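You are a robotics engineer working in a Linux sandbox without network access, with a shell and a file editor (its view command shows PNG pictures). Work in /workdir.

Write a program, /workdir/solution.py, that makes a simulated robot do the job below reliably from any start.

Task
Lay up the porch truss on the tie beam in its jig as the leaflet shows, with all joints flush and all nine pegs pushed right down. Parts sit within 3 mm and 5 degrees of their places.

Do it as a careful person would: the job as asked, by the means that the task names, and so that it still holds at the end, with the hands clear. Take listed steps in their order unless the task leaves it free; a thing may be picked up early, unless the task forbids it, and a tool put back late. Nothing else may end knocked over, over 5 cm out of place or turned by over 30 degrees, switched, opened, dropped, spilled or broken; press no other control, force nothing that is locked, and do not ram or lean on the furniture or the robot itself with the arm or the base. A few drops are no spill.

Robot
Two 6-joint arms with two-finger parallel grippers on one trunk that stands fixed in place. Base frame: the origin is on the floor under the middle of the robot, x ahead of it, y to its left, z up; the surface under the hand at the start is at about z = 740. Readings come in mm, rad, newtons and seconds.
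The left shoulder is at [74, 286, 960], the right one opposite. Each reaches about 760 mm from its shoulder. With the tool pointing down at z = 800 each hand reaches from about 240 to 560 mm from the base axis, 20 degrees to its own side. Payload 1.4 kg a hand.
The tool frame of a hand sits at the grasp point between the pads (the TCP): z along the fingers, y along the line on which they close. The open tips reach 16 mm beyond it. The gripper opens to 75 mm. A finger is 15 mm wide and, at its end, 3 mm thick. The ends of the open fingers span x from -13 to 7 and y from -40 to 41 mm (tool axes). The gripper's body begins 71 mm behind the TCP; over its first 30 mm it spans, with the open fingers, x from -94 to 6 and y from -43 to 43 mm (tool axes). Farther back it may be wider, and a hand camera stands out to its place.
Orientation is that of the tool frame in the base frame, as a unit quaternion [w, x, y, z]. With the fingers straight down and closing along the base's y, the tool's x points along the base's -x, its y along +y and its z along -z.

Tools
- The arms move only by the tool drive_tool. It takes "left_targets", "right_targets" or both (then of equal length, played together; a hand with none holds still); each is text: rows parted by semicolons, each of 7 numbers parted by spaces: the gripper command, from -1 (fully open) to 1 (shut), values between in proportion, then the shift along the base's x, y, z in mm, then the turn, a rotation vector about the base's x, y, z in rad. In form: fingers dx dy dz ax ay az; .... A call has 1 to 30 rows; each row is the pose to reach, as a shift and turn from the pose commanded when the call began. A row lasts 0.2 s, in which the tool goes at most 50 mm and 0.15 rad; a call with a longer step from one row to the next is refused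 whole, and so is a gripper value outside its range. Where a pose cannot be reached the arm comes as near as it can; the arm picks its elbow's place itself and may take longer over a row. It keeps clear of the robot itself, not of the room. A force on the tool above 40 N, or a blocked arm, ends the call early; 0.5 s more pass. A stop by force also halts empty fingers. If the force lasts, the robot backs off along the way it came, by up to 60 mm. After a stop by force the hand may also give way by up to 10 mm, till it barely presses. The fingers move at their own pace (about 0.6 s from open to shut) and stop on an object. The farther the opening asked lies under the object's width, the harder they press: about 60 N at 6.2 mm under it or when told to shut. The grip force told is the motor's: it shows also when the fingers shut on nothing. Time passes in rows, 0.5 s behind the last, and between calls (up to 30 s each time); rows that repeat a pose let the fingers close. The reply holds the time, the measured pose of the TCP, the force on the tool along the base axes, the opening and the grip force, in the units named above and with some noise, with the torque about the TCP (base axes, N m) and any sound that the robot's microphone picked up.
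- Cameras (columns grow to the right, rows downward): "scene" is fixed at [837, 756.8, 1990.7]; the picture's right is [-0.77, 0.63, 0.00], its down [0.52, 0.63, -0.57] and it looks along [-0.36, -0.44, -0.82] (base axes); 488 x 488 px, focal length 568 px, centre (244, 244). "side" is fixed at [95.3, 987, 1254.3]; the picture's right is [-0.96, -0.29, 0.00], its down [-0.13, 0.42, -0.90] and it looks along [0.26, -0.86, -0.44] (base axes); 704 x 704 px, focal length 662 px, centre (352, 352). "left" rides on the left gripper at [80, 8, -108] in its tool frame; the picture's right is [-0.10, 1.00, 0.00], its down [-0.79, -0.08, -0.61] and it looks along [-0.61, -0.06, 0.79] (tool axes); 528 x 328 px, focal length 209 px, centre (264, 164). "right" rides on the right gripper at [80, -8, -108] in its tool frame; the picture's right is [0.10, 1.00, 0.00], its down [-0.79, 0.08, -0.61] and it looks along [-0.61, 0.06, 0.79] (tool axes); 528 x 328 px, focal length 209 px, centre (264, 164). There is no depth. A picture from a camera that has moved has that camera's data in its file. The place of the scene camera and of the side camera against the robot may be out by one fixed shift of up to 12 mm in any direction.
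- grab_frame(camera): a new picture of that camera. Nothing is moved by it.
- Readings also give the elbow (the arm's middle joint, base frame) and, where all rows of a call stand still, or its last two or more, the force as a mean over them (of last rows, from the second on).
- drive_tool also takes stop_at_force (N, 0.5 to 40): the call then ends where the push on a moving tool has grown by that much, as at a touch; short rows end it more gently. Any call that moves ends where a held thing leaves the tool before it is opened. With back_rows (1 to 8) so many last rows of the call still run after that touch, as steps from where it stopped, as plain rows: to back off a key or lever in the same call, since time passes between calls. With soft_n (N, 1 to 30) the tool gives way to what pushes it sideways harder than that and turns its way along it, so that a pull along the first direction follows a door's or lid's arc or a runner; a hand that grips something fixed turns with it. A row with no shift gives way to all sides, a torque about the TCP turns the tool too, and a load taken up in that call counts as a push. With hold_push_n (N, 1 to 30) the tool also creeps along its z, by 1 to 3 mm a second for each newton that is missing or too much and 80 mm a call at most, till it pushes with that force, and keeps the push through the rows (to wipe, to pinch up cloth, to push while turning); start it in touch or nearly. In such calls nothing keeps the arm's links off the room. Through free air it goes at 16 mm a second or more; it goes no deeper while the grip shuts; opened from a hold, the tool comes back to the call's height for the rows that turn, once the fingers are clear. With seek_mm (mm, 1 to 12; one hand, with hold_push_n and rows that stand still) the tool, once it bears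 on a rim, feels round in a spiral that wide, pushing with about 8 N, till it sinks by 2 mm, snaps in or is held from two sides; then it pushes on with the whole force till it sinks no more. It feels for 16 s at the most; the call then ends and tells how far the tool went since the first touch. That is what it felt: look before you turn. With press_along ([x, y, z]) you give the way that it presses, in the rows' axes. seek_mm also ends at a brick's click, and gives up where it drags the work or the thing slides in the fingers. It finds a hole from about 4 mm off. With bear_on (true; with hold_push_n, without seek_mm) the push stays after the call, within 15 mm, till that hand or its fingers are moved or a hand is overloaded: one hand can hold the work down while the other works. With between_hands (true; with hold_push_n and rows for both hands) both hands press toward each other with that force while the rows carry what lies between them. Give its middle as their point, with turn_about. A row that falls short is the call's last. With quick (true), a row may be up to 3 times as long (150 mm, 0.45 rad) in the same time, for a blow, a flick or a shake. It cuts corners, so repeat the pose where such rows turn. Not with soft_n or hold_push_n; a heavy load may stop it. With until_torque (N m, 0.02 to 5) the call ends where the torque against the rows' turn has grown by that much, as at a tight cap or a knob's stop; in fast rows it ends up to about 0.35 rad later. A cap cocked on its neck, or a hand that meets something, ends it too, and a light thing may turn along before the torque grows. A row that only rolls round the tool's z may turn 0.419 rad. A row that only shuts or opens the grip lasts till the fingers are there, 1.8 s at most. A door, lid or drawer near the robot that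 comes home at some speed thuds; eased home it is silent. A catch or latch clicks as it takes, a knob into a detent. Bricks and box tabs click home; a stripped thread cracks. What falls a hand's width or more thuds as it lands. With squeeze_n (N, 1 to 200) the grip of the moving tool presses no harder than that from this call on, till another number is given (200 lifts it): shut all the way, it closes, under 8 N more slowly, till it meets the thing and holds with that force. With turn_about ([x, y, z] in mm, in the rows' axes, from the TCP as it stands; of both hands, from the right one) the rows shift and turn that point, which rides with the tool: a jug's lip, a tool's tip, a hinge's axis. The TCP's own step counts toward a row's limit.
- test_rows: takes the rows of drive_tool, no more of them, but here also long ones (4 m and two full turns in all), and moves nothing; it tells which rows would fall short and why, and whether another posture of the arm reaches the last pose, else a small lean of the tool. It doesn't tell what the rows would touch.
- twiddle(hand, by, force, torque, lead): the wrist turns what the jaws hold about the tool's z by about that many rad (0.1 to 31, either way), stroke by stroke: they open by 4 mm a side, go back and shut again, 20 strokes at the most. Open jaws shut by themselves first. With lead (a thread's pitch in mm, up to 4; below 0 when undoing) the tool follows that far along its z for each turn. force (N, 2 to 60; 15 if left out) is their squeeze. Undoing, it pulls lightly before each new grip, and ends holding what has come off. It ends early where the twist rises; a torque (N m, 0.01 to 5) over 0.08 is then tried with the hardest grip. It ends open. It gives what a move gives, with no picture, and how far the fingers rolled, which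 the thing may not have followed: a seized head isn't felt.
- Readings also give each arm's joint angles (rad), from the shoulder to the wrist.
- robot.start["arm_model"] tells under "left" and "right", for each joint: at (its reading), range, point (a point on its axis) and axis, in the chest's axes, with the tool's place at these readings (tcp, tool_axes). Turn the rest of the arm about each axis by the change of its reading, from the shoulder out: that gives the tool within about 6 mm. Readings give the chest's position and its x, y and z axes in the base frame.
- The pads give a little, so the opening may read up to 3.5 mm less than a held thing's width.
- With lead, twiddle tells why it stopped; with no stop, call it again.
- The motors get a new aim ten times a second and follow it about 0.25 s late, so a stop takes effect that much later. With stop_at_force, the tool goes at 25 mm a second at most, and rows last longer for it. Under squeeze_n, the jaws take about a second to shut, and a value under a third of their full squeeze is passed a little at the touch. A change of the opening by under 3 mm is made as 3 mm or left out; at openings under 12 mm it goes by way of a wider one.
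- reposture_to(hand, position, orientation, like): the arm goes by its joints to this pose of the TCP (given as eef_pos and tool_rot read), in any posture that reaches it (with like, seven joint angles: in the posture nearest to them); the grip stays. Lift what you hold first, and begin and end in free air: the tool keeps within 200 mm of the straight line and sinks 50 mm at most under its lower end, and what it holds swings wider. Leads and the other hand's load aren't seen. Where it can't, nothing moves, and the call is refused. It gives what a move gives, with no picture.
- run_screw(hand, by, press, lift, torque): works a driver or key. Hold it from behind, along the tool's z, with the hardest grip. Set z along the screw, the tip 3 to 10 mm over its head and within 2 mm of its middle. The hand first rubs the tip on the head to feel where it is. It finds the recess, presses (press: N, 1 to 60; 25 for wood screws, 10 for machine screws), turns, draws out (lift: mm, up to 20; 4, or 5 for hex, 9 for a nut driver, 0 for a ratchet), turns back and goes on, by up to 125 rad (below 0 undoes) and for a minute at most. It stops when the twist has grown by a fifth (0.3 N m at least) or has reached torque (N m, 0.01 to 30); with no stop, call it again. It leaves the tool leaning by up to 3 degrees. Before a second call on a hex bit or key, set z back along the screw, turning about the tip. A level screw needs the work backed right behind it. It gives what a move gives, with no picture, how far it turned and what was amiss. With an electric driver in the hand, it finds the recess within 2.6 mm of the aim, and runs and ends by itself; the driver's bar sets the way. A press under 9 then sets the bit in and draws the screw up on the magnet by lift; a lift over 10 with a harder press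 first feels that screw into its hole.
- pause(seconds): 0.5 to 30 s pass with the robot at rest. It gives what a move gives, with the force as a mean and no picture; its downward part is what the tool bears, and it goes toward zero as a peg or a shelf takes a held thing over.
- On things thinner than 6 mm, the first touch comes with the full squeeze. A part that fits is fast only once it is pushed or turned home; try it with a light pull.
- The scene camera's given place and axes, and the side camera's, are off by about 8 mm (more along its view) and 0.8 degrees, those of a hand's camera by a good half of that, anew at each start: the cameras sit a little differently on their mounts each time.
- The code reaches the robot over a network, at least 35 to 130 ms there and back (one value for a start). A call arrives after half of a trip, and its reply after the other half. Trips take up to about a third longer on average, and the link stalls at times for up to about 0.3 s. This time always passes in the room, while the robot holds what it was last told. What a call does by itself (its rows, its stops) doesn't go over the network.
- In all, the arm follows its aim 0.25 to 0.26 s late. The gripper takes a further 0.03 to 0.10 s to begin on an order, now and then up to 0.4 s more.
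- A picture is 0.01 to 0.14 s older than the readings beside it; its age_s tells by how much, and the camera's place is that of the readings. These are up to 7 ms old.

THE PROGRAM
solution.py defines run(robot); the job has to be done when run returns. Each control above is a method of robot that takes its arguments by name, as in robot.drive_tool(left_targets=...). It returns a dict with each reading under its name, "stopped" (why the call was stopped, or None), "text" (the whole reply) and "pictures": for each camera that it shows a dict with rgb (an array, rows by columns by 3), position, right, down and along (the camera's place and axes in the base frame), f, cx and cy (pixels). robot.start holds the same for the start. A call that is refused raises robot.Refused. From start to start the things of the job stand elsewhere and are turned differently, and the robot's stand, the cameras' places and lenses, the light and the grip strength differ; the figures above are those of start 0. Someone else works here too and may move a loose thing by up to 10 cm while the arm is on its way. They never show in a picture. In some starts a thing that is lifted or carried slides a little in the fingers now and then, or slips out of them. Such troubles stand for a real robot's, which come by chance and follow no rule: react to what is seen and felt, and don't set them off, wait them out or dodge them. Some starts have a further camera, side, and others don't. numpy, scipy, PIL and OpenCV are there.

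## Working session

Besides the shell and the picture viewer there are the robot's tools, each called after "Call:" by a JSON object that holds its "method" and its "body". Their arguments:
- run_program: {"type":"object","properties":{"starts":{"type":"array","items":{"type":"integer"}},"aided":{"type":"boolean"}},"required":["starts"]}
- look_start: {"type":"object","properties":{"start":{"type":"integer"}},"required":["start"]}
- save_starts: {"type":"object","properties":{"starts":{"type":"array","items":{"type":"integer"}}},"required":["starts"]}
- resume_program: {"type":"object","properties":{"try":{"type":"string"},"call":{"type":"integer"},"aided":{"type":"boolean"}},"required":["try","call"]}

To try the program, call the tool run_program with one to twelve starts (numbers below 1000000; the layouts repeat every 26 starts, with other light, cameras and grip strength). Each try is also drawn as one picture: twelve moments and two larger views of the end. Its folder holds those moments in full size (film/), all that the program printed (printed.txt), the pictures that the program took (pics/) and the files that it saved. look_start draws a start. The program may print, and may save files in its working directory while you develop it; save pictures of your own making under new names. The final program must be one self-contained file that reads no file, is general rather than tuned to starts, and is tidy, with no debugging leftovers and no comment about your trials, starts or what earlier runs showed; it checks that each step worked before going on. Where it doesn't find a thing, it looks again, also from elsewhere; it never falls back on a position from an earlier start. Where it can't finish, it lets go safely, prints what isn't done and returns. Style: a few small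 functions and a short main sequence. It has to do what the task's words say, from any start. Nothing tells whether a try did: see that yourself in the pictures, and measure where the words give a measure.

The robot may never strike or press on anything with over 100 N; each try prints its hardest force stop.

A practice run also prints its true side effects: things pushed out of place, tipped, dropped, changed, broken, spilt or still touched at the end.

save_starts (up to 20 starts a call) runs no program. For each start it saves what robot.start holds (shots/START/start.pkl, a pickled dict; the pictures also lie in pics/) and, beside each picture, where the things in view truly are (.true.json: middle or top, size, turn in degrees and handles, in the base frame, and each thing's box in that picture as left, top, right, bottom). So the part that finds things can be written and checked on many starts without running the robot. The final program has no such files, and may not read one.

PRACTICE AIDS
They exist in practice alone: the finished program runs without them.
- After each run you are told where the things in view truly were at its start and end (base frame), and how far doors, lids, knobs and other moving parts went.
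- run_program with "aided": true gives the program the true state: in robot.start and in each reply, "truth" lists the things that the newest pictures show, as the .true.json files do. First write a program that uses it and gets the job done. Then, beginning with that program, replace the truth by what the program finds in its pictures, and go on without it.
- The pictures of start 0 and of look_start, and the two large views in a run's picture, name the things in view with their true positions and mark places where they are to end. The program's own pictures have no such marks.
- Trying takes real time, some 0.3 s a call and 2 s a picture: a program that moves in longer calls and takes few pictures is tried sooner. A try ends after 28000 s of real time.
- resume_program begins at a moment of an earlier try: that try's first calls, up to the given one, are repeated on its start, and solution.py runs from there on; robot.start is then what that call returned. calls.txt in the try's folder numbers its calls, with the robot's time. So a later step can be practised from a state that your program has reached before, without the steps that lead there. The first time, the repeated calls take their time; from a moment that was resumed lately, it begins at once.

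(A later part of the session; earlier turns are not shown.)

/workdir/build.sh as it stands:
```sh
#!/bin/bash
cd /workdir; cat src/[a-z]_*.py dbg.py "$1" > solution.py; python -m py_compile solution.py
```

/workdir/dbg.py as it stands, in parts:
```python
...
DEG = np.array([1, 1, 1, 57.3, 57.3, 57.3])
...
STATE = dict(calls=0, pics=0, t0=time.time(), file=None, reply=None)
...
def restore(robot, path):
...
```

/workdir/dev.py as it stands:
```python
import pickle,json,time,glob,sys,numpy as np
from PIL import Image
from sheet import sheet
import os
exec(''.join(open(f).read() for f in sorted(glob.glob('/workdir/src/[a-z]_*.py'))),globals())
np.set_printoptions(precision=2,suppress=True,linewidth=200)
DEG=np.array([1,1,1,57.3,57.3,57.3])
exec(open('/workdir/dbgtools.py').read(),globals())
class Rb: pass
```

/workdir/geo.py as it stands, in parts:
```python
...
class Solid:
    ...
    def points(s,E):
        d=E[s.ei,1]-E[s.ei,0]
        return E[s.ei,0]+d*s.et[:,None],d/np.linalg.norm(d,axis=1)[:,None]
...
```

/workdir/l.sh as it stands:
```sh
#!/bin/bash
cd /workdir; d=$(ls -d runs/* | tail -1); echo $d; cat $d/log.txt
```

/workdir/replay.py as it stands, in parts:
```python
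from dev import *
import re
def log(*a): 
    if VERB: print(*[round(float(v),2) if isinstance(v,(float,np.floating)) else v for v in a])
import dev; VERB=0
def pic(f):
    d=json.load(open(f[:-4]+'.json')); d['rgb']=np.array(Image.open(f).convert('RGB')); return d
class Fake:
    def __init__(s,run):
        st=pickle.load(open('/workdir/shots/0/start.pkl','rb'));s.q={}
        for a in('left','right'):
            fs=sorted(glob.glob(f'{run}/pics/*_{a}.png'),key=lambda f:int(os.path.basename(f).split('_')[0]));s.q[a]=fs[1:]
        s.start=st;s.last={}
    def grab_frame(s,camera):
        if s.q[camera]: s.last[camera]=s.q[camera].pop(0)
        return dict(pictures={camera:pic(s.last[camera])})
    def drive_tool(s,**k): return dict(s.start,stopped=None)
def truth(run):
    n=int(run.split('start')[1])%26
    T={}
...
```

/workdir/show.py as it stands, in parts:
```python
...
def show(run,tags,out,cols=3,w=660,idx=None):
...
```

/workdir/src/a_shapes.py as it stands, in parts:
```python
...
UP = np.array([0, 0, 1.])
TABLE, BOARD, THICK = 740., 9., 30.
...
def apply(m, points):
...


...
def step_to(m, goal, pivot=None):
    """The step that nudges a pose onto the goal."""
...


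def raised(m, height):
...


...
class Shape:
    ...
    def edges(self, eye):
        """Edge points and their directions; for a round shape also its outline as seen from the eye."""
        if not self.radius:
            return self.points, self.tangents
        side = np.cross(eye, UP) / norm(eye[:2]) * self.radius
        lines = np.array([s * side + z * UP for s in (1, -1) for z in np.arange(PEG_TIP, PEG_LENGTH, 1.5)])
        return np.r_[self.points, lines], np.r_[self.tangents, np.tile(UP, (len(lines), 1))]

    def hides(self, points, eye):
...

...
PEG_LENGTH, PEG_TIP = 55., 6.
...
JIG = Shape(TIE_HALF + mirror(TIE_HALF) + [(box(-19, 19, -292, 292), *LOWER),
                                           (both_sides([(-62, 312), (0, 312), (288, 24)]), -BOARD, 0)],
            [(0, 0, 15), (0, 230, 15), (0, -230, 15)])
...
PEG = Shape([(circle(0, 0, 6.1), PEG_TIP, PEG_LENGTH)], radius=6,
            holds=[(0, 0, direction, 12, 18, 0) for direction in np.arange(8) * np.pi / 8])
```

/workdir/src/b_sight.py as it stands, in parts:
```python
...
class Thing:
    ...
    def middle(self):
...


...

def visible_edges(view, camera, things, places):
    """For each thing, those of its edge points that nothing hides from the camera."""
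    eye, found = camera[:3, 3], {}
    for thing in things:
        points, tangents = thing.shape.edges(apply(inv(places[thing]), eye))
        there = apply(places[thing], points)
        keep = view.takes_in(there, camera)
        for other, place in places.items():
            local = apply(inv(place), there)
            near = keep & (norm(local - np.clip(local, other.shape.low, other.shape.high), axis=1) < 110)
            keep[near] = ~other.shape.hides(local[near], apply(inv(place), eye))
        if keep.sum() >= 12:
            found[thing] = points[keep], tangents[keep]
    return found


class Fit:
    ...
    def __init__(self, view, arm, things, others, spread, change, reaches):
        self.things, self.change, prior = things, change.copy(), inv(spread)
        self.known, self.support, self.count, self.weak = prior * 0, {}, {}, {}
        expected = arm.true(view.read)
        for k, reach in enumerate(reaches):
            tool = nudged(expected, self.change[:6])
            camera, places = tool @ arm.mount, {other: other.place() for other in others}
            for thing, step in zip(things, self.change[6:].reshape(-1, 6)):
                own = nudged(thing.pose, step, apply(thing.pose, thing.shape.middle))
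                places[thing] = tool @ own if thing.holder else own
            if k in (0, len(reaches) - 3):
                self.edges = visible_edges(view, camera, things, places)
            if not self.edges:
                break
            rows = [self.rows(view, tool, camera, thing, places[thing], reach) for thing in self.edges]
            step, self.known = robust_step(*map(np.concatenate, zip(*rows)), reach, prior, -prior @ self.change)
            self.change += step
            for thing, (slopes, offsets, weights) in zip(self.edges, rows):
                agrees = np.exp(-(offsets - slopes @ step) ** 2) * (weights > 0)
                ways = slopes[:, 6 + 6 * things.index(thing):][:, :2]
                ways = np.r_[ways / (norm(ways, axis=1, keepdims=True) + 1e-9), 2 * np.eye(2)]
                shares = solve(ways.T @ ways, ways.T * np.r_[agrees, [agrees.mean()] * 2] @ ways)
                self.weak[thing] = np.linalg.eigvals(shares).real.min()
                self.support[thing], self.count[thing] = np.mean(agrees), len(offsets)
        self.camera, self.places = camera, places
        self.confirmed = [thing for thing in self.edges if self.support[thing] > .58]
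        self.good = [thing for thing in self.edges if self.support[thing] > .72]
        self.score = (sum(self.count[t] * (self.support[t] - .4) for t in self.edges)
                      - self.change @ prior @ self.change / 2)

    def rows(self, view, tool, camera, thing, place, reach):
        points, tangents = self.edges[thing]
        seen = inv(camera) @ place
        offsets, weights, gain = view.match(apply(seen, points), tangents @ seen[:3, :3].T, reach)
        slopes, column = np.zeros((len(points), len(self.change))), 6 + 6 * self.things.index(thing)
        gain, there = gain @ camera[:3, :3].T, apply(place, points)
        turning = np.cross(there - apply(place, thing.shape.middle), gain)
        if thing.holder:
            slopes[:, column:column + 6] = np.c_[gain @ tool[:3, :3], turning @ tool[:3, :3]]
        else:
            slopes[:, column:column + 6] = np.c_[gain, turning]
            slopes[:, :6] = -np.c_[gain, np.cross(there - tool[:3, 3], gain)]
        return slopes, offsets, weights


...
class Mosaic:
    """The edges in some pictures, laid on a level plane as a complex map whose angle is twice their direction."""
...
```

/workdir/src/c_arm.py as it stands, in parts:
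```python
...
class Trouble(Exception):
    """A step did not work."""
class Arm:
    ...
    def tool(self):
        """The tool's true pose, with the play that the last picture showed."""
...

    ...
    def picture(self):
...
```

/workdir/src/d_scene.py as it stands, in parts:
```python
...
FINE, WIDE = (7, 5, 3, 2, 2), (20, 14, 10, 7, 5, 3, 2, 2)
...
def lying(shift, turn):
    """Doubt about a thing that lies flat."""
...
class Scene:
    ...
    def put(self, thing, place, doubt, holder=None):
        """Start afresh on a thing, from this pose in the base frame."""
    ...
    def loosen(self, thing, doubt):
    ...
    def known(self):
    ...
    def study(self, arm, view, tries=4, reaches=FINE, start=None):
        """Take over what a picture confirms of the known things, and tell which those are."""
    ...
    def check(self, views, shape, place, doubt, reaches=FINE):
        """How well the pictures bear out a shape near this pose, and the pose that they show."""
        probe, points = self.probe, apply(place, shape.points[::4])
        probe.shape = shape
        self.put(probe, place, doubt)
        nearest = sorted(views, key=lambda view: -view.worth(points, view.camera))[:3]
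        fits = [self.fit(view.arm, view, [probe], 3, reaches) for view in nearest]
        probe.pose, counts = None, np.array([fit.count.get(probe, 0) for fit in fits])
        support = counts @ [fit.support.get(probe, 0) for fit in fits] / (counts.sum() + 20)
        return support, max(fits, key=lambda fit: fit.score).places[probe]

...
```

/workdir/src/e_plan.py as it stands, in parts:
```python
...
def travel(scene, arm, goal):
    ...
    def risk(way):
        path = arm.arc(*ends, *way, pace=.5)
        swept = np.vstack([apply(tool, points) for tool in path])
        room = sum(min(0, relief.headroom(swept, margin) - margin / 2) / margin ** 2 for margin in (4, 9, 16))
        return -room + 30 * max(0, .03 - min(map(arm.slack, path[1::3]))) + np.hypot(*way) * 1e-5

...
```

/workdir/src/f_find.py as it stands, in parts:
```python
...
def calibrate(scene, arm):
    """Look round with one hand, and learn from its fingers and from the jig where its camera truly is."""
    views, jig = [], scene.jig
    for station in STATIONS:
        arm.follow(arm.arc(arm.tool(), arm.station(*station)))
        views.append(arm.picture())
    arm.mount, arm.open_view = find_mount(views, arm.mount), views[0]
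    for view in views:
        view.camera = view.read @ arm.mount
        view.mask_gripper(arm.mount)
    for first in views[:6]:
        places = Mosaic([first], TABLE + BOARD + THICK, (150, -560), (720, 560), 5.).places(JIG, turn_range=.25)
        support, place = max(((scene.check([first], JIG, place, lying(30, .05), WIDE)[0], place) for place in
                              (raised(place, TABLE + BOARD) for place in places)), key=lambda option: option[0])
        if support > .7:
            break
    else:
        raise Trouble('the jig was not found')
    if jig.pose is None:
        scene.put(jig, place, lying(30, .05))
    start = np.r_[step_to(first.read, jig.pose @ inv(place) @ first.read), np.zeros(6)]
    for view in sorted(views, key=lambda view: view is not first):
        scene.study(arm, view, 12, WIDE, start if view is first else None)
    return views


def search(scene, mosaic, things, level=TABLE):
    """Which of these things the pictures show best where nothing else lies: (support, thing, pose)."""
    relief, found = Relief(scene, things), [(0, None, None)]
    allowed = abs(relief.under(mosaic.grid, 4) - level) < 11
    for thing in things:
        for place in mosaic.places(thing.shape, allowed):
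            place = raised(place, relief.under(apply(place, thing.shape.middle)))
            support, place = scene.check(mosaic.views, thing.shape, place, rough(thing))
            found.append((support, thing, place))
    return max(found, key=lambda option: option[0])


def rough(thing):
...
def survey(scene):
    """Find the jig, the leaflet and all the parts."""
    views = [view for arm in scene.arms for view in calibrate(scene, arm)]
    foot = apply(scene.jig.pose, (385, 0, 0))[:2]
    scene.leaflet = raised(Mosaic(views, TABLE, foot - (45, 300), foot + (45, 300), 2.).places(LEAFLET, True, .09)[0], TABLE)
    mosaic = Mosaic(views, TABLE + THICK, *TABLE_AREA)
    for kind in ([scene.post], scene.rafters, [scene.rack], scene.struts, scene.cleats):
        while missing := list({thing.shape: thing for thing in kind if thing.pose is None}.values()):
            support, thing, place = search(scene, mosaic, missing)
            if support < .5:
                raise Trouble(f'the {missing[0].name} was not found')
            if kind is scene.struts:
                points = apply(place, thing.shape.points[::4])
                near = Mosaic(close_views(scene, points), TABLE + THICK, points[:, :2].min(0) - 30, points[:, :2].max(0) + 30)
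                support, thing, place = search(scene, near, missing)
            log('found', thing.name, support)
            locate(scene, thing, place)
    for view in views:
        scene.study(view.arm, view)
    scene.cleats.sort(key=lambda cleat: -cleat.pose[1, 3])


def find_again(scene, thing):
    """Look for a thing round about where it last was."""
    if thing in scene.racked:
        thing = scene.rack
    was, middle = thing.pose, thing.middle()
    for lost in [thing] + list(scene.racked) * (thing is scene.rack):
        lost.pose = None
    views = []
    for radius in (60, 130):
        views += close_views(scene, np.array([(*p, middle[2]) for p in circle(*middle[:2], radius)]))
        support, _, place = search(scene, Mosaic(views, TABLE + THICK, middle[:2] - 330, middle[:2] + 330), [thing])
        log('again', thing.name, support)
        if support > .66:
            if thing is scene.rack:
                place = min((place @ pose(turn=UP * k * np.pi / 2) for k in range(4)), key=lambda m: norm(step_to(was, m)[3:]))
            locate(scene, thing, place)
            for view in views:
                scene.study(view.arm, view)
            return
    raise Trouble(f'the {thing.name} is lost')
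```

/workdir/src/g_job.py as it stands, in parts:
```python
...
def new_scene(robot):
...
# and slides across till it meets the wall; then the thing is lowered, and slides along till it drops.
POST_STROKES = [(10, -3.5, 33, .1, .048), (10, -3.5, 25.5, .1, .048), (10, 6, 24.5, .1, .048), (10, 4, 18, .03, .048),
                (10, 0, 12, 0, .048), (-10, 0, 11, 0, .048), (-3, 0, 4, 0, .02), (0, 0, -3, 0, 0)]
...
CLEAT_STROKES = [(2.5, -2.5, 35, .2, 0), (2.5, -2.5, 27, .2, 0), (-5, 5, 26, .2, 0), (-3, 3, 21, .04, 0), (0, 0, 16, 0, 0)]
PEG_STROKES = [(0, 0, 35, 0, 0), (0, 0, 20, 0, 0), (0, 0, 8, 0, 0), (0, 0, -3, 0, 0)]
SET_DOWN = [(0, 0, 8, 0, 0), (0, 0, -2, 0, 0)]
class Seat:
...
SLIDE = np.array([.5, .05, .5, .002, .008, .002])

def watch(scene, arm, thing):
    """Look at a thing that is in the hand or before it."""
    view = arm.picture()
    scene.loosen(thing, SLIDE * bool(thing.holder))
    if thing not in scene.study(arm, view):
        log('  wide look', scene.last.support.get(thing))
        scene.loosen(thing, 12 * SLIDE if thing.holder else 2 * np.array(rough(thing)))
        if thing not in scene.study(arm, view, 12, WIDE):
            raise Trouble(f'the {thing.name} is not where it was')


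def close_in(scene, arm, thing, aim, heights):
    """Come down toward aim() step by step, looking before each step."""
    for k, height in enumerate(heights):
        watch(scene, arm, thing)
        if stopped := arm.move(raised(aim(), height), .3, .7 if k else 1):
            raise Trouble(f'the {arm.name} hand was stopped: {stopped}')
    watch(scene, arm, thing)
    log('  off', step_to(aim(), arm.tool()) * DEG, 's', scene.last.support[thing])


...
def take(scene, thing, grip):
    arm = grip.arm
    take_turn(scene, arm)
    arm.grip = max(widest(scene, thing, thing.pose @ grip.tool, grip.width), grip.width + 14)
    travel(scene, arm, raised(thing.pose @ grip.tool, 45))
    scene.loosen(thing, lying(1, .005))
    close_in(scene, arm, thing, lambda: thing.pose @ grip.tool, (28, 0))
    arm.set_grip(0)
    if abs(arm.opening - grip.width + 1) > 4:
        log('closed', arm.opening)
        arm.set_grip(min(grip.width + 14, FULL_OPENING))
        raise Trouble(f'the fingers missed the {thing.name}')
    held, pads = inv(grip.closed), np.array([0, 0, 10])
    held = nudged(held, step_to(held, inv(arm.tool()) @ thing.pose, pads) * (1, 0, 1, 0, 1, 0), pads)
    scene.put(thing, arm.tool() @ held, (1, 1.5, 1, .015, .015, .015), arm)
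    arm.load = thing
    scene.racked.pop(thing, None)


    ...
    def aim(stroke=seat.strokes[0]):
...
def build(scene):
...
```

```bash
cd /workdir && python - <<'E'
p='src/b_sight.py';s=open(p).read()
a=s.index("            for thing, (slopes, offsets, weights) in zip(self.edges, rows):");b=s.index("    def rows(")
s=s[:a]+'''        self.camera, self.places, self.score = camera, places, -self.change @ prior @ self.change / 2
        for thing, (slopes, offsets, weights) in zip(self.edges, rows):
            agrees = np.exp(-(offsets - slopes @ step) ** 2) * (weights > 0)
            self.support[thing] = weakest(slopes[:, 6 + 6 * things.index(thing):][:, :2], agrees)
            self.count[thing], self.score = len(agrees), self.score + (agrees - .4).sum()
        self.confirmed = [thing for thing in self.edges if self.support[thing] > .52]
        self.good = [thing for thing in self.edges if self.support[thing] > .66]

'''+s[b:]
s=s.replace("self.known, self.support, self.count, self.weak = prior * 0, {}, {}, {}","self.known, self.support, self.count, rows = prior * 0, {}, {}, []")
s=s.replace("def visible_edges(",'''def weakest(normals, agrees):
    """The share of edge points that agree with the picture, among those that face the way for which it is least."""
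    normals = np.r_[normals / (norm(normals, axis=1, keepdims=True) + 1e-9), 2 * np.eye(2)]
    agrees = np.r_[agrees, [agrees.mean()] * 2]
    return np.linalg.eigvals(solve(normals.T @ normals, normals.T * agrees @ normals)).real.min()


def visible_edges(''')
s=s.replace("""            keep[near] = ~other.shape.hides(local[near], apply(inv(place), eye))
""","""            if other is not thing or not thing.shape.radius:
                keep[near] = ~other.shape.hides(local[near], apply(inv(place), eye))
""")
open(p,'w').write(s)

p='src/a_shapes.py';s=open(p).read()
s=s.replace("""        return np.r_[self.points, lines], np.r_[self.tangents, np.tile(UP, (len(lines), 1))]""",
"""        top = self.points[:, 2] == PEG_LENGTH
        return np.r_[self.points[top], lines], np.r_[self.tangents[top], np.tile(UP, (len(lines), 1))]""")
open(p,'w').write(s)

p='src/d_scene.py';s=open(p).read()
s=s.replace("""How well the pictures bear out a shape near this pose, and the pose that they show.""","""How well the pictures bear out a shape near this pose, and the best of their fits.""")
s=s.replace("max(fits, key=lambda fit: fit.score).places[probe]","max(fits, key=lambda fit: fit.score)")
open(p,'w').write(s)

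p='src/f_find.py';s=open(p).read()
a=s.index("    for first in views[:6]:");b=s.index("def search(")
s=s[:a]+'''    for first in views[:6]:
        places = Mosaic([first], TABLE + BOARD + THICK, (150, -560), (720, 560), 5.).places(JIG, turn_range=.25)
        support, fit = max((scene.check([first], JIG, raised(place, TABLE + BOARD), lying(30, .05), WIDE)
                            for place in places), key=lambda option: option[1].score)
        log('jig', support, fit.score)
        if support > .62 and fit.score > 100:
            break
    else:
        raise Trouble('the jig was not found')
    if jig.pose is None:
        scene.put(jig, fit.places[scene.probe], lying(30, .05))
    camera = jig.pose @ inv(fit.places[scene.probe]) @ fit.camera
    scene.study(arm, first, start=np.r_[step_to(first.read, camera @ inv(arm.mount)), np.zeros(6)])
    for view in views:
        if view is not first:
            scene.study(arm, view, 12, WIDE)
    return views


'''+s[b:]
s=s.replace("""            support, place = scene.check(mosaic.views, thing.shape, place, rough(thing))
            found.append((support, thing, place))""","""            support, fit = scene.check(mosaic.views, thing.shape, place, rough(thing))
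            found.append((support, thing, fit.places[scene.probe]))""")
s=s.replace("if support < .5:","if support < .45:").replace("if support > .66:","if support > .6:")
open(p,'w').write(s)

p='src/e_plan.py';s=open(p).read()
s=s.replace("path[1::3]","path[::-3]")
open(p,'w').write(s)

p='src/g_job.py';s=open(p).read()
a=s.index("POST_STROKES");b=s.index("PEG_STROKES")
s=s[:a]+'''POST_STROKES = [(-8, -3.5, 32, .12, -.11), (-8, -3.5, 26, .12, -.11), (-8, 7, 26, .12, -.11), (-8, 4, 19, .03, -.11),
                (-6, 0, 15, 0, -.11), (7, 0, 14.5, 0, -.11), (4, 0, 9, 0, -.06), (0, 0, -3, 0, 0)]
RAFTER_STROKES = [(-10, -3, 35, .19, .047), (-10, -3, 28.5, .19, .047), (-10, 8, 28.5, .19, .047), (-10, 5, 21, .04, .047),
                  (-7, 0, 16, 0, .04), (10, 0, 14, 0, .04), (-7, 0, 8, 0, .03), (0, 0, -3, 0, 0)]
STRUT_STROKES = [(-9, -3, 39, .2, .17), (-9, -3, 33, .2, .17), (-9, 9, 33, .2, .17), (-9, 4, 24, .04, .11),
                 (-6, 0, 22, 0, .09), (4, 0, 21, 0, .08), (5, 0, 15.5, 0, .02), (3, 0, 8, 0, 0), (0, 0, -3, 0, 0)]
CLEAT_STROKES = [(2.5, -2.5, 35, .2, 0), (2.5, -2.5, 28, .2, 0), (-5, 5, 27, .2, 0), (-3, 3, 21, .04, 0), (0, 0, 16, 0, 0)]
'''+s[b:]
a=s.index("def watch(");b=s.index("def close_in(")
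s=s[:a]+'''def watch(scene, arm, thing):
    """Look at a thing that is in the hand or before it. The fingers hide most of a peg that they hold."""
    view = arm.picture()
    scene.loosen(thing, SLIDE * bool(thing.holder))
    if thing not in scene.study(arm, view) and not (thing.holder and thing.shape is PEG):
        log('  wide look', scene.last.support.get(thing))
        scene.loosen(thing, 12 * SLIDE if thing.holder else 2 * np.array(rough(thing)))
        if thing not in scene.study(arm, view, 12, WIDE):
            raise Trouble(f'the {thing.name} is not where it was')


'''+s[b:]
s=s.replace("""    log('  off', step_to(aim(), arm.tool()) * DEG, 's', scene.last.support[thing])""","""    log('  off', step_to(aim(), arm.tool()) * DEG, 's', scene.last.support.get(thing), *(('slid', step_to(STATE['held'], thing.pose, np.zeros(3)) * DEG) if thing.holder else ()))""")
s=s.replace("    arm.load = thing\n","    arm.load = thing\n    STATE['held'] = thing.pose; log('closed', arm.opening)\n")
open(p,'w').write(s)
E
cat > t17.py <<'E'
import replay,dev; from replay import *
dev.log=replay.log; replay.VERB=1
dev.travel=lambda *a:None
for run in sys.argv[1:]:
    t0=time.time();rb=Fake(run); sc=new_scene(rb); L=[]
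    dev.log=lambda *a:L.append(' '.join(f'{v:.2f}' if isinstance(v,float) else str(v)[:9] for v in a if v!='found'))
    try: survey(sc)
    except Trouble as e: print('TROUBLE',e)
    print(run,int(time.time()-t0),'s',' | '.join(L))
    print('   ',' '.join(f'{t.name[:7]}({t.middle()[0]:.0f},{t.middle()[1]:.0f})' for t in sc.known() if t.name!='peg'), sc.leaflet is not None and (inv(sc.jig.pose)@sc.leaflet)[:2,3])
E
python t17.py runs/018_start*; grep CHECKPOINT runs/018_start0/log.txt | tail -1
```

```text
runs/018_start0 41 s jig 0.81 517.26 | jig 0.84 530.85 | king post 0.76 | right raf 0.83 | left raft 0.68 | peg rack 0.79 | right str 0.85 | left stru 0.88 | cleat 0.77 | cleat 0.66
    jig(344,41) king po(381,486) peg rac(495,-322) left ra(416,256) right r(412,-177) left st(252,-349) right s(279,-538) cleat(430,323) cleat(520,272) [361.73  23.63]
runs/018_start1 39 s jig 0.86 859.06 | jig 0.87 731.02 | king post 0.87 | right raf 0.83 | left raft 0.80 | peg rack 0.88 | left stru 0.87 | right str 0.88 | cleat 0.79 | cleat 0.79
    jig(397,-59) king po(415,466) peg rac(563,-391) left ra(465,159) right r(465,-277) left st(327,-462) right s(280,-563) cleat(564,239) cleat(433,256) [365.57 -55.4 ]
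runs/018_start2 35 s jig 0.68 428.45 | jig 0.88 416.95 | king post 0.80 | right raf 0.81 | left raft 0.80 | peg rack 0.84 | left stru 0.87 | right str 0.92 | cleat 0.76 | cleat 0.71
    jig(353,-159) king po(357,278) peg rac(555,-512) left ra(427,36) right r(421,-377) left st(437,-640) right s(299,-621) cleat(450,184) cleat(467,114) [371.24   2.6 ]
runs/018_start3 37 s jig 0.85 740.50 | jig 0.87 697.00 | king post 0.86 | right raf 0.88 | left raft 0.85 | peg rack 0.85 | right str 0.83 | left stru 0.84 | cleat 0.86 | cleat 0.81
    jig(398,-53) king po(449,371) peg rac(555,-301) left ra(509,165) right r(463,-302) left st(244,-545) right s(475,-535) cleat(576,257) cleat(443,447) [393.83 -15.26]
[253] CHECKPOINT 7 449
```

```bash
cd /workdir && cat > x5.py <<'E'
def experiment(robot):
    scene = restore(robot, '/workdir/runs/018_start0/ck_7.pkl')
    build(scene); log('ALL DONE'); print('ALL DONE')
E
./build.sh x5.py
```

```text
(no output)
```

Call:
{"method": "resume_program", "body": {"try": "018_start0", "call": 253}}

```text
start 0: the program ran to its end; ended at 837 s after 225 calls; force stops 0; side effects: none; picture: runs/019_start0/film.png
truly, at the start (base frame, mm): wide king post middle [384.0, 485.0, 755.0], turned 13.0 degrees; long rafter middle [419.0, 242.0, 755.0], turned 135.0 degrees; long rafter middle [416.0, -165.0, 755.0], turned -135.0 degrees; red strut middle [249.0, -359.0, 755.0], turned 2.0 degrees; red strut middle [274.0, -534.0, 755.0], turned 18.0 degrees; dovetailed cleat middle [434.0, 322.0, 755.0], turned -106.0 degrees; dovetailed cleat middle [524.0, 271.0, 755.0], turned -56.0 degrees; short peg middle [476.0, -278.0, 775.0], turned -109.0 degrees; short peg middle [465.0, -312.0, 775.0], turned -109.0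 degrees; short peg middle [453.0, -346.0, 775.0], turned -109.0 degrees; short peg middle [510.0, -289.0, 775.0], turned -109.0 degrees; short peg middle [499.0, -324.0, 775.0], turned -109.0 degrees; short peg middle [487.0, -358.0, 775.0], turned -109.0 degrees; short peg middle [544.0, -301.0, 775.0], turned -109.0 degrees; short peg middle [533.0, -335.0, 775.0], turned -109.0 degrees; short peg middle [521.0, -369.0, 775.0], turned -109.0 degrees
truly, at the end (base frame, mm): wide king post middle [354.0, 40.0, 764.0], turned 0.0 degrees; long rafter middle [337.0, 167.0, 764.0], turned 135.0 degrees; long rafter middle [338.0, -87.0, 764.0], turned -135.0 degrees; red strut middle [333.0, 87.0, 764.0], turned 45.0 degrees; red strut middle [333.0, -6.0, 764.0], turned -45.0 degrees; dovetailed cleat middle [347.0, 194.0, 764.0], turned -45.0 degrees; dovetailed cleat middle [348.0, -115.0, 764.0], turned -135.0 degrees; short peg middle [301.0, 54.0, 777.0], turned -180.0 degrees; short peg middle [375.0, 130.0, 777.0], turned 112.0 degrees; short peg middle [234.0, 270.0, 777.0], turned -134.0 degrees; short peg middle [301.0, 26.0, 776.0], turned -179.0 degrees; short peg middle [235.0, 40.0, 777.0], turned -176.0 degrees; short peg middle [451.0, 55.0, 776.0], turned 113.0 degrees; short peg middle [545.0, -301.0, 775.0], turned -107.0 degrees; short peg middle [535.0, -335.0, 776.0], turned -93.0 degrees; short peg middle [525.0, -370.0, 776.0], turned -121.0 degrees
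uble(f'the {thing.name} could not be laid')
<run_path>.Trouble: the peg could not be laid
```

```bash
cd /workdir && ./l.sh | grep -v -e CHECK -e closed| sed 's/want   0.0   0.0//; s/  */ /g' | cut -c1-130 | head -90
```

```text
runs/019_start0
[253] == peg right 12 0 0 False [297.43 56.53 749. ]
[262] off [ 0.07 -0.59 -0.98 0.13 0.05 0.4 ] s 0.82
[271] off [ 0.03 0.76 -0.41 -0.2 0.32 0.15] s 0.69 slid [-0.28 0.2 -0.42 0.27 0.62 -0. ]
[272] 20.0 0.0 0.0 0.0 | read 0.0 -0.5 20.4 -0.2 0.3 0.1 | F -0.9 -0.8 1.9
[273] 8.0 0.0 0.0 0.0 | read 0.7 -1.2 8.4 -0.2 0.3 -0.0 | F -0.1 -0.1 1.2
[274] -3.0 0.0 0.0 0.0 | read -0.5 -1.1 -0.7 -0.1 0.2 -0.0 | F 4.7 4.4 5.8
[277] SITS True 0.67 [-0.17 -0.1 -0.18 0.05 -0.02 0. ]
[277] == peg left 12 0 0 True [231.58 272.27 749.03]
[286] off [-1.08 -1.44 -1.44 -0. 0.26 0.11] s 0.67
[294] off [-1.19 0.57 0.04 -0.18 0.3 0.3 ] s 0.64 slid [ 0.28 0.46 0.24 -0.08 -0.08 -0. ]
[295] 20.0 0.0 0.0 0.0 | read -1.2 -0.5 18.8 -0.2 0.2 0.1 | F -0.6 -0.1 1.4
[296] 8.0 0.0 0.0 0.0 | read -0.5 -1.0 7.2 -0.1 0.3 -0.0 | F 0.4 1.6 2.2
[297] -3.0 0.0 0.0 0.0 | read -2.7 -1.5 -1.4 -0.3 0.9 -0.1 | F 2.2 1.7 23.6
[300] SITS True 0.78 [-0.45 -0.33 -0.22 -0. -0.09 -0. ]
[300] == peg right 12 -0.15 0 True [372.71 130.97 749.04]
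[308] off [-0.41 0.85 0.65 0.13 -0.12 0.19] s 0.79
[317] off [-1.39 -0.55 -1.23 -0.05 0.02 -0.11] s 0.7 slid [0.13 0.12 0.3 0.09 0.24 0.01]
[318] 20.0 0.0 0.0 0.0 | read -0.1 1.9 23.4 0.3 -0.3 -0.1 | F 0.7 -0.1 1.1
[319] 8.0 0.0 0.0 0.0 | read -0.7 0.8 10.9 0.2 -0.1 -0.1 | F -0.1 -0.4 2.3
[320] -3.0 0.0 0.0 0.0 | read 0.2 -0.1 0.2 0.1 -0.2 -0.2 | F -0.1 0.2 1.7
[323] SITS True 0.69 [ 0.07 -0.18 -0.03 -0.01 -0.02 0. ]
[323] == peg right 12 0 0 True [297.92 55.99 749.05]
[330] off [ 0.22 -0.96 0.09 0.36 0.03 0.14] s 0.83
[338] off [0.18 0.58 2.42 0.04 0.37 0.03] s 0.84 slid [-0.27 0.17 -0.1 0.19 0.89 -0. ]
[339] 20.0 0.0 0.0 0.0 | read -0.6 -0.4 19.7 0.0 -0.1 0.1 | F 1.7 1.9 0.9
[340] 8.0 0.0 0.0 0.0 | read -1.1 0.9 9.3 -0.1 0.1 0.2 | F 0.7 -0.5 1.5
[341] -3.0 0.0 0.0 0.0 | read -0.7 -0.3 -0.8 -0.4 0.1 0.1 | F -1.0 -2.6 3.6
[344] SITS True 0.67 [-0.38 -0.25 -0.26 -0.04 -0.05 -0. ]
[344] == peg right 12 -0.15 0 True [447.16 55.76 749.06]
[350] off [ 0.73 -1.09 0.68 -0.05 -0.53 0.33] s 0.78
[359] off [-0.27 -0.08 -4.57 -0.18 0.46 0.03] s None slid [ 0. -0. 0. 0. 0. 0.]
[360] 20.0 0.0 0.0 0.0 | read -0.8 -0.1 18.9 0.0 0.0 -0.0 | F 7.7 5.6 -1.0
[361] 8.0 0.0 0.0 0.0 | read -1.5 0.2 7.9 0.1 -0.0 0.1 | F 1.8 1.9 0.4
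[362] -3.0 0.0 0.0 0.0 | read -0.5 -0.0 0.2 0.1 -0.0 -0.0 | F 0.3 0.5 1.0
[365] SITS True 0.67 [ 0.45 0.1 -0.02 0. -0. 0. ]
[365] == peg right 12 0 0 True [231.94 42.01 749.06]
[372] off [-0.66 -1.45 1.95 0.26 0.05 0.16] s 0.76
[381] off [ 0.55 -0.02 -1.96 -0.07 0.24 0. ] s 0.86 slid [-0.55 -0.16 0.2 -0.15 -0.05 -0. ]
[382] 20.0 0.0 0.0 0.0 | read -0.3 -0.7 20.2 -0.1 0.4 -0.1 | F -0.4 -0.5 2.0
[383] 8.0 0.0 0.0 0.0 | read -0.6 -0.4 8.5 -0.1 0.4 -0.1 | F 0.6 1.7 0.4
[384] -3.0 0.0 0.0 0.0 | read -1.2 -0.5 -0.4 -0.1 0.5 -0.1 | F 0.7 1.0 6.2
[387] SITS True 0.79 [-0.52 -0.27 -0.15 -0.05 -0.01 0. ]
[387] == peg right 12 0 0 True [297.08 27.86 749.06]
[393] off [-1.45 -0.09 -0.14 0.42 -0.06 0.42] s 0.73
[401] off [ 0.14 0.89 1.43 0.12 0.14 -0.2 ] s 0.76 slid [ 0.5 0.06 0.15 0.15 0.28 -0. ]
[402] 20.0 0.0 0.0 0.0 | read -1.0 0.3 19.5 0.1 0.1 0.0 | F 0.6 -1.2 2.1
[403] 8.0 0.0 0.0 0.0 | read -0.7 0.1 7.1 0.1 -0.0 0.0 | F -0.6 -0.1 1.7
[404] -3.0 0.0 0.0 0.0 | read -0.7 0.1 -0.7 -0.0 0.1 0.0 | F 2.9 4.2 7.1
[407] SITS True 0.65 [-0.51 0.64 -0.27 -0.04 -0.06 -0. ]
[407] == peg right 12 -0.15 0 True [446.55 27.7 749.08]
[410] wide look None
[410] TROUBLE the peg is not where it was 33.6
[417] again peg rack 0.84
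[417] == peg right 12 -0.15 0 True [446.46 27.93 749.08]
[423] wide look None
[423] TROUBLE the peg is not where it was 33.9
[429] again peg rack 0.88
[429] == peg right 12 -0.15 0 True [446.44 28.07 749.07]
[436] wide look None
[436] TROUBLE the peg is not where it was 34.6
[443] again peg rack 0.87
[443] == peg right 12 -0.15 0 True [446.39 28.16 749.07]
[449] wide look None
[449] TROUBLE the peg is not where it was 34.6
[456] again peg rack 0.85
[456] == peg right 12 -0.15 0 True [446.36 28.19 749.06]
[458] wide look None
[460] wide look None
[460] TROUBLE the peg is not where it was 34.6
[465] again peg rack 0.88
[465] == peg right 12 -0.15 0 True [446.31 28.26 749.05]
[473] wide look None
[473] TROUBLE the peg is not where it was 34.6
[478] again peg rack 0.88
[478] run:1189 experiment:1194 build:1119 lay:1109 Trouble('the peg could not be laid')
[478] real seconds 655.39
```

```bash
cd /workdir; N=$(ls runs/019_start0/view*.pkl | wc -l); echo $N; python vw.py runs/019_start0 51 52 53 54 55 56 57 58 -c 4 -z 3 -w 420 -box 160 30 370 240
```

```text
76
```

View /workdir/v/a.png

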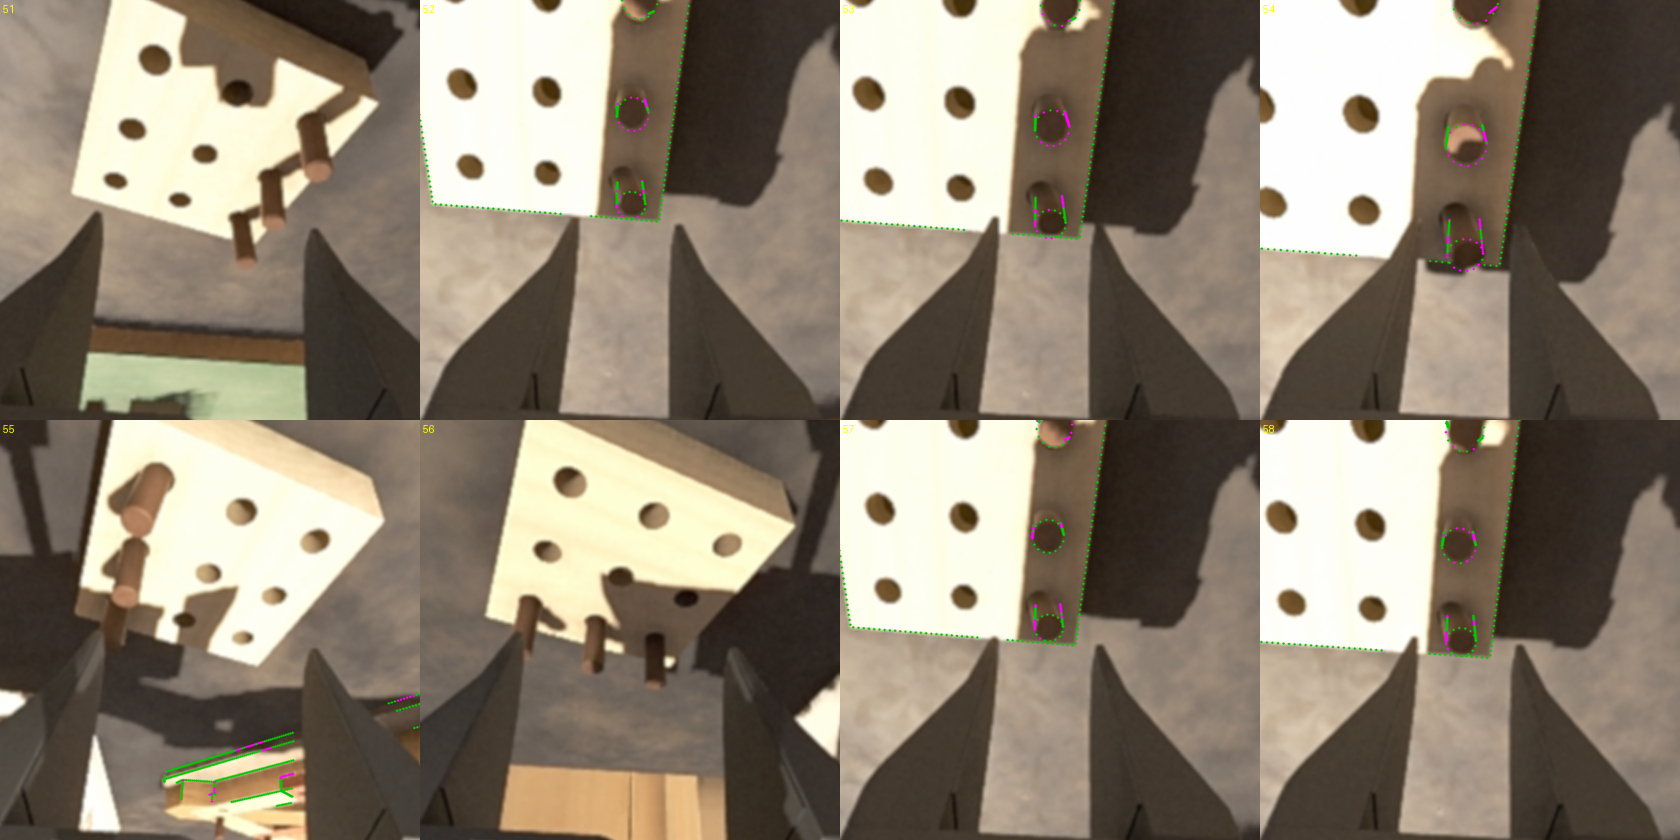

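```bash
cd /workdir; wc -l src/*; cat build.sh; ls; ls runs
```

```text
  184 src/a_shapes.py
  223 src/b_sight.py
  129 src/c_arm.py
   96 src/d_scene.py
  148 src/e_plan.py
  127 src/f_find.py
  214 src/g_job.py
 1121 total
#!/bin/bash
cd /workdir; cat src/[a-z]_*.py dbg.py "$1" > solution.py; python -m py_compile solution.py
__pycache__
ba.py
build.sh
calib.pkl
dbg.py
dbgtools.py
dev.py
exp_head.py
fing.pkl
fing.py
geo.py
kin.py
l.sh
old
pics
rect.py
replay.py
runs
sets3.pkl
sheet.py
shots
show.py
solution.py
src
start0
t10.py
t11.py
t12.py
t13.py
t14.py
t15.py
t16.py
t17.py
t6.py
t7.py
t8.py
t9.py
v
vw.py
x1.py
x2.py
x3.py
x4.py
x5.py
x_survey.py
002_start1
004_start26
005_start1
005_start10
006_start1
007_start0
007_start11
007_start14
007_start22
007_start24
007_start3
007_start5
007_start7
008_start1
009_start1
010_start1
011_start1
012_start1
013_start1
014_start1
015_start1
016_start1
017_start1
018_start0
018_start1
018_start2
018_start3
019_start0
```

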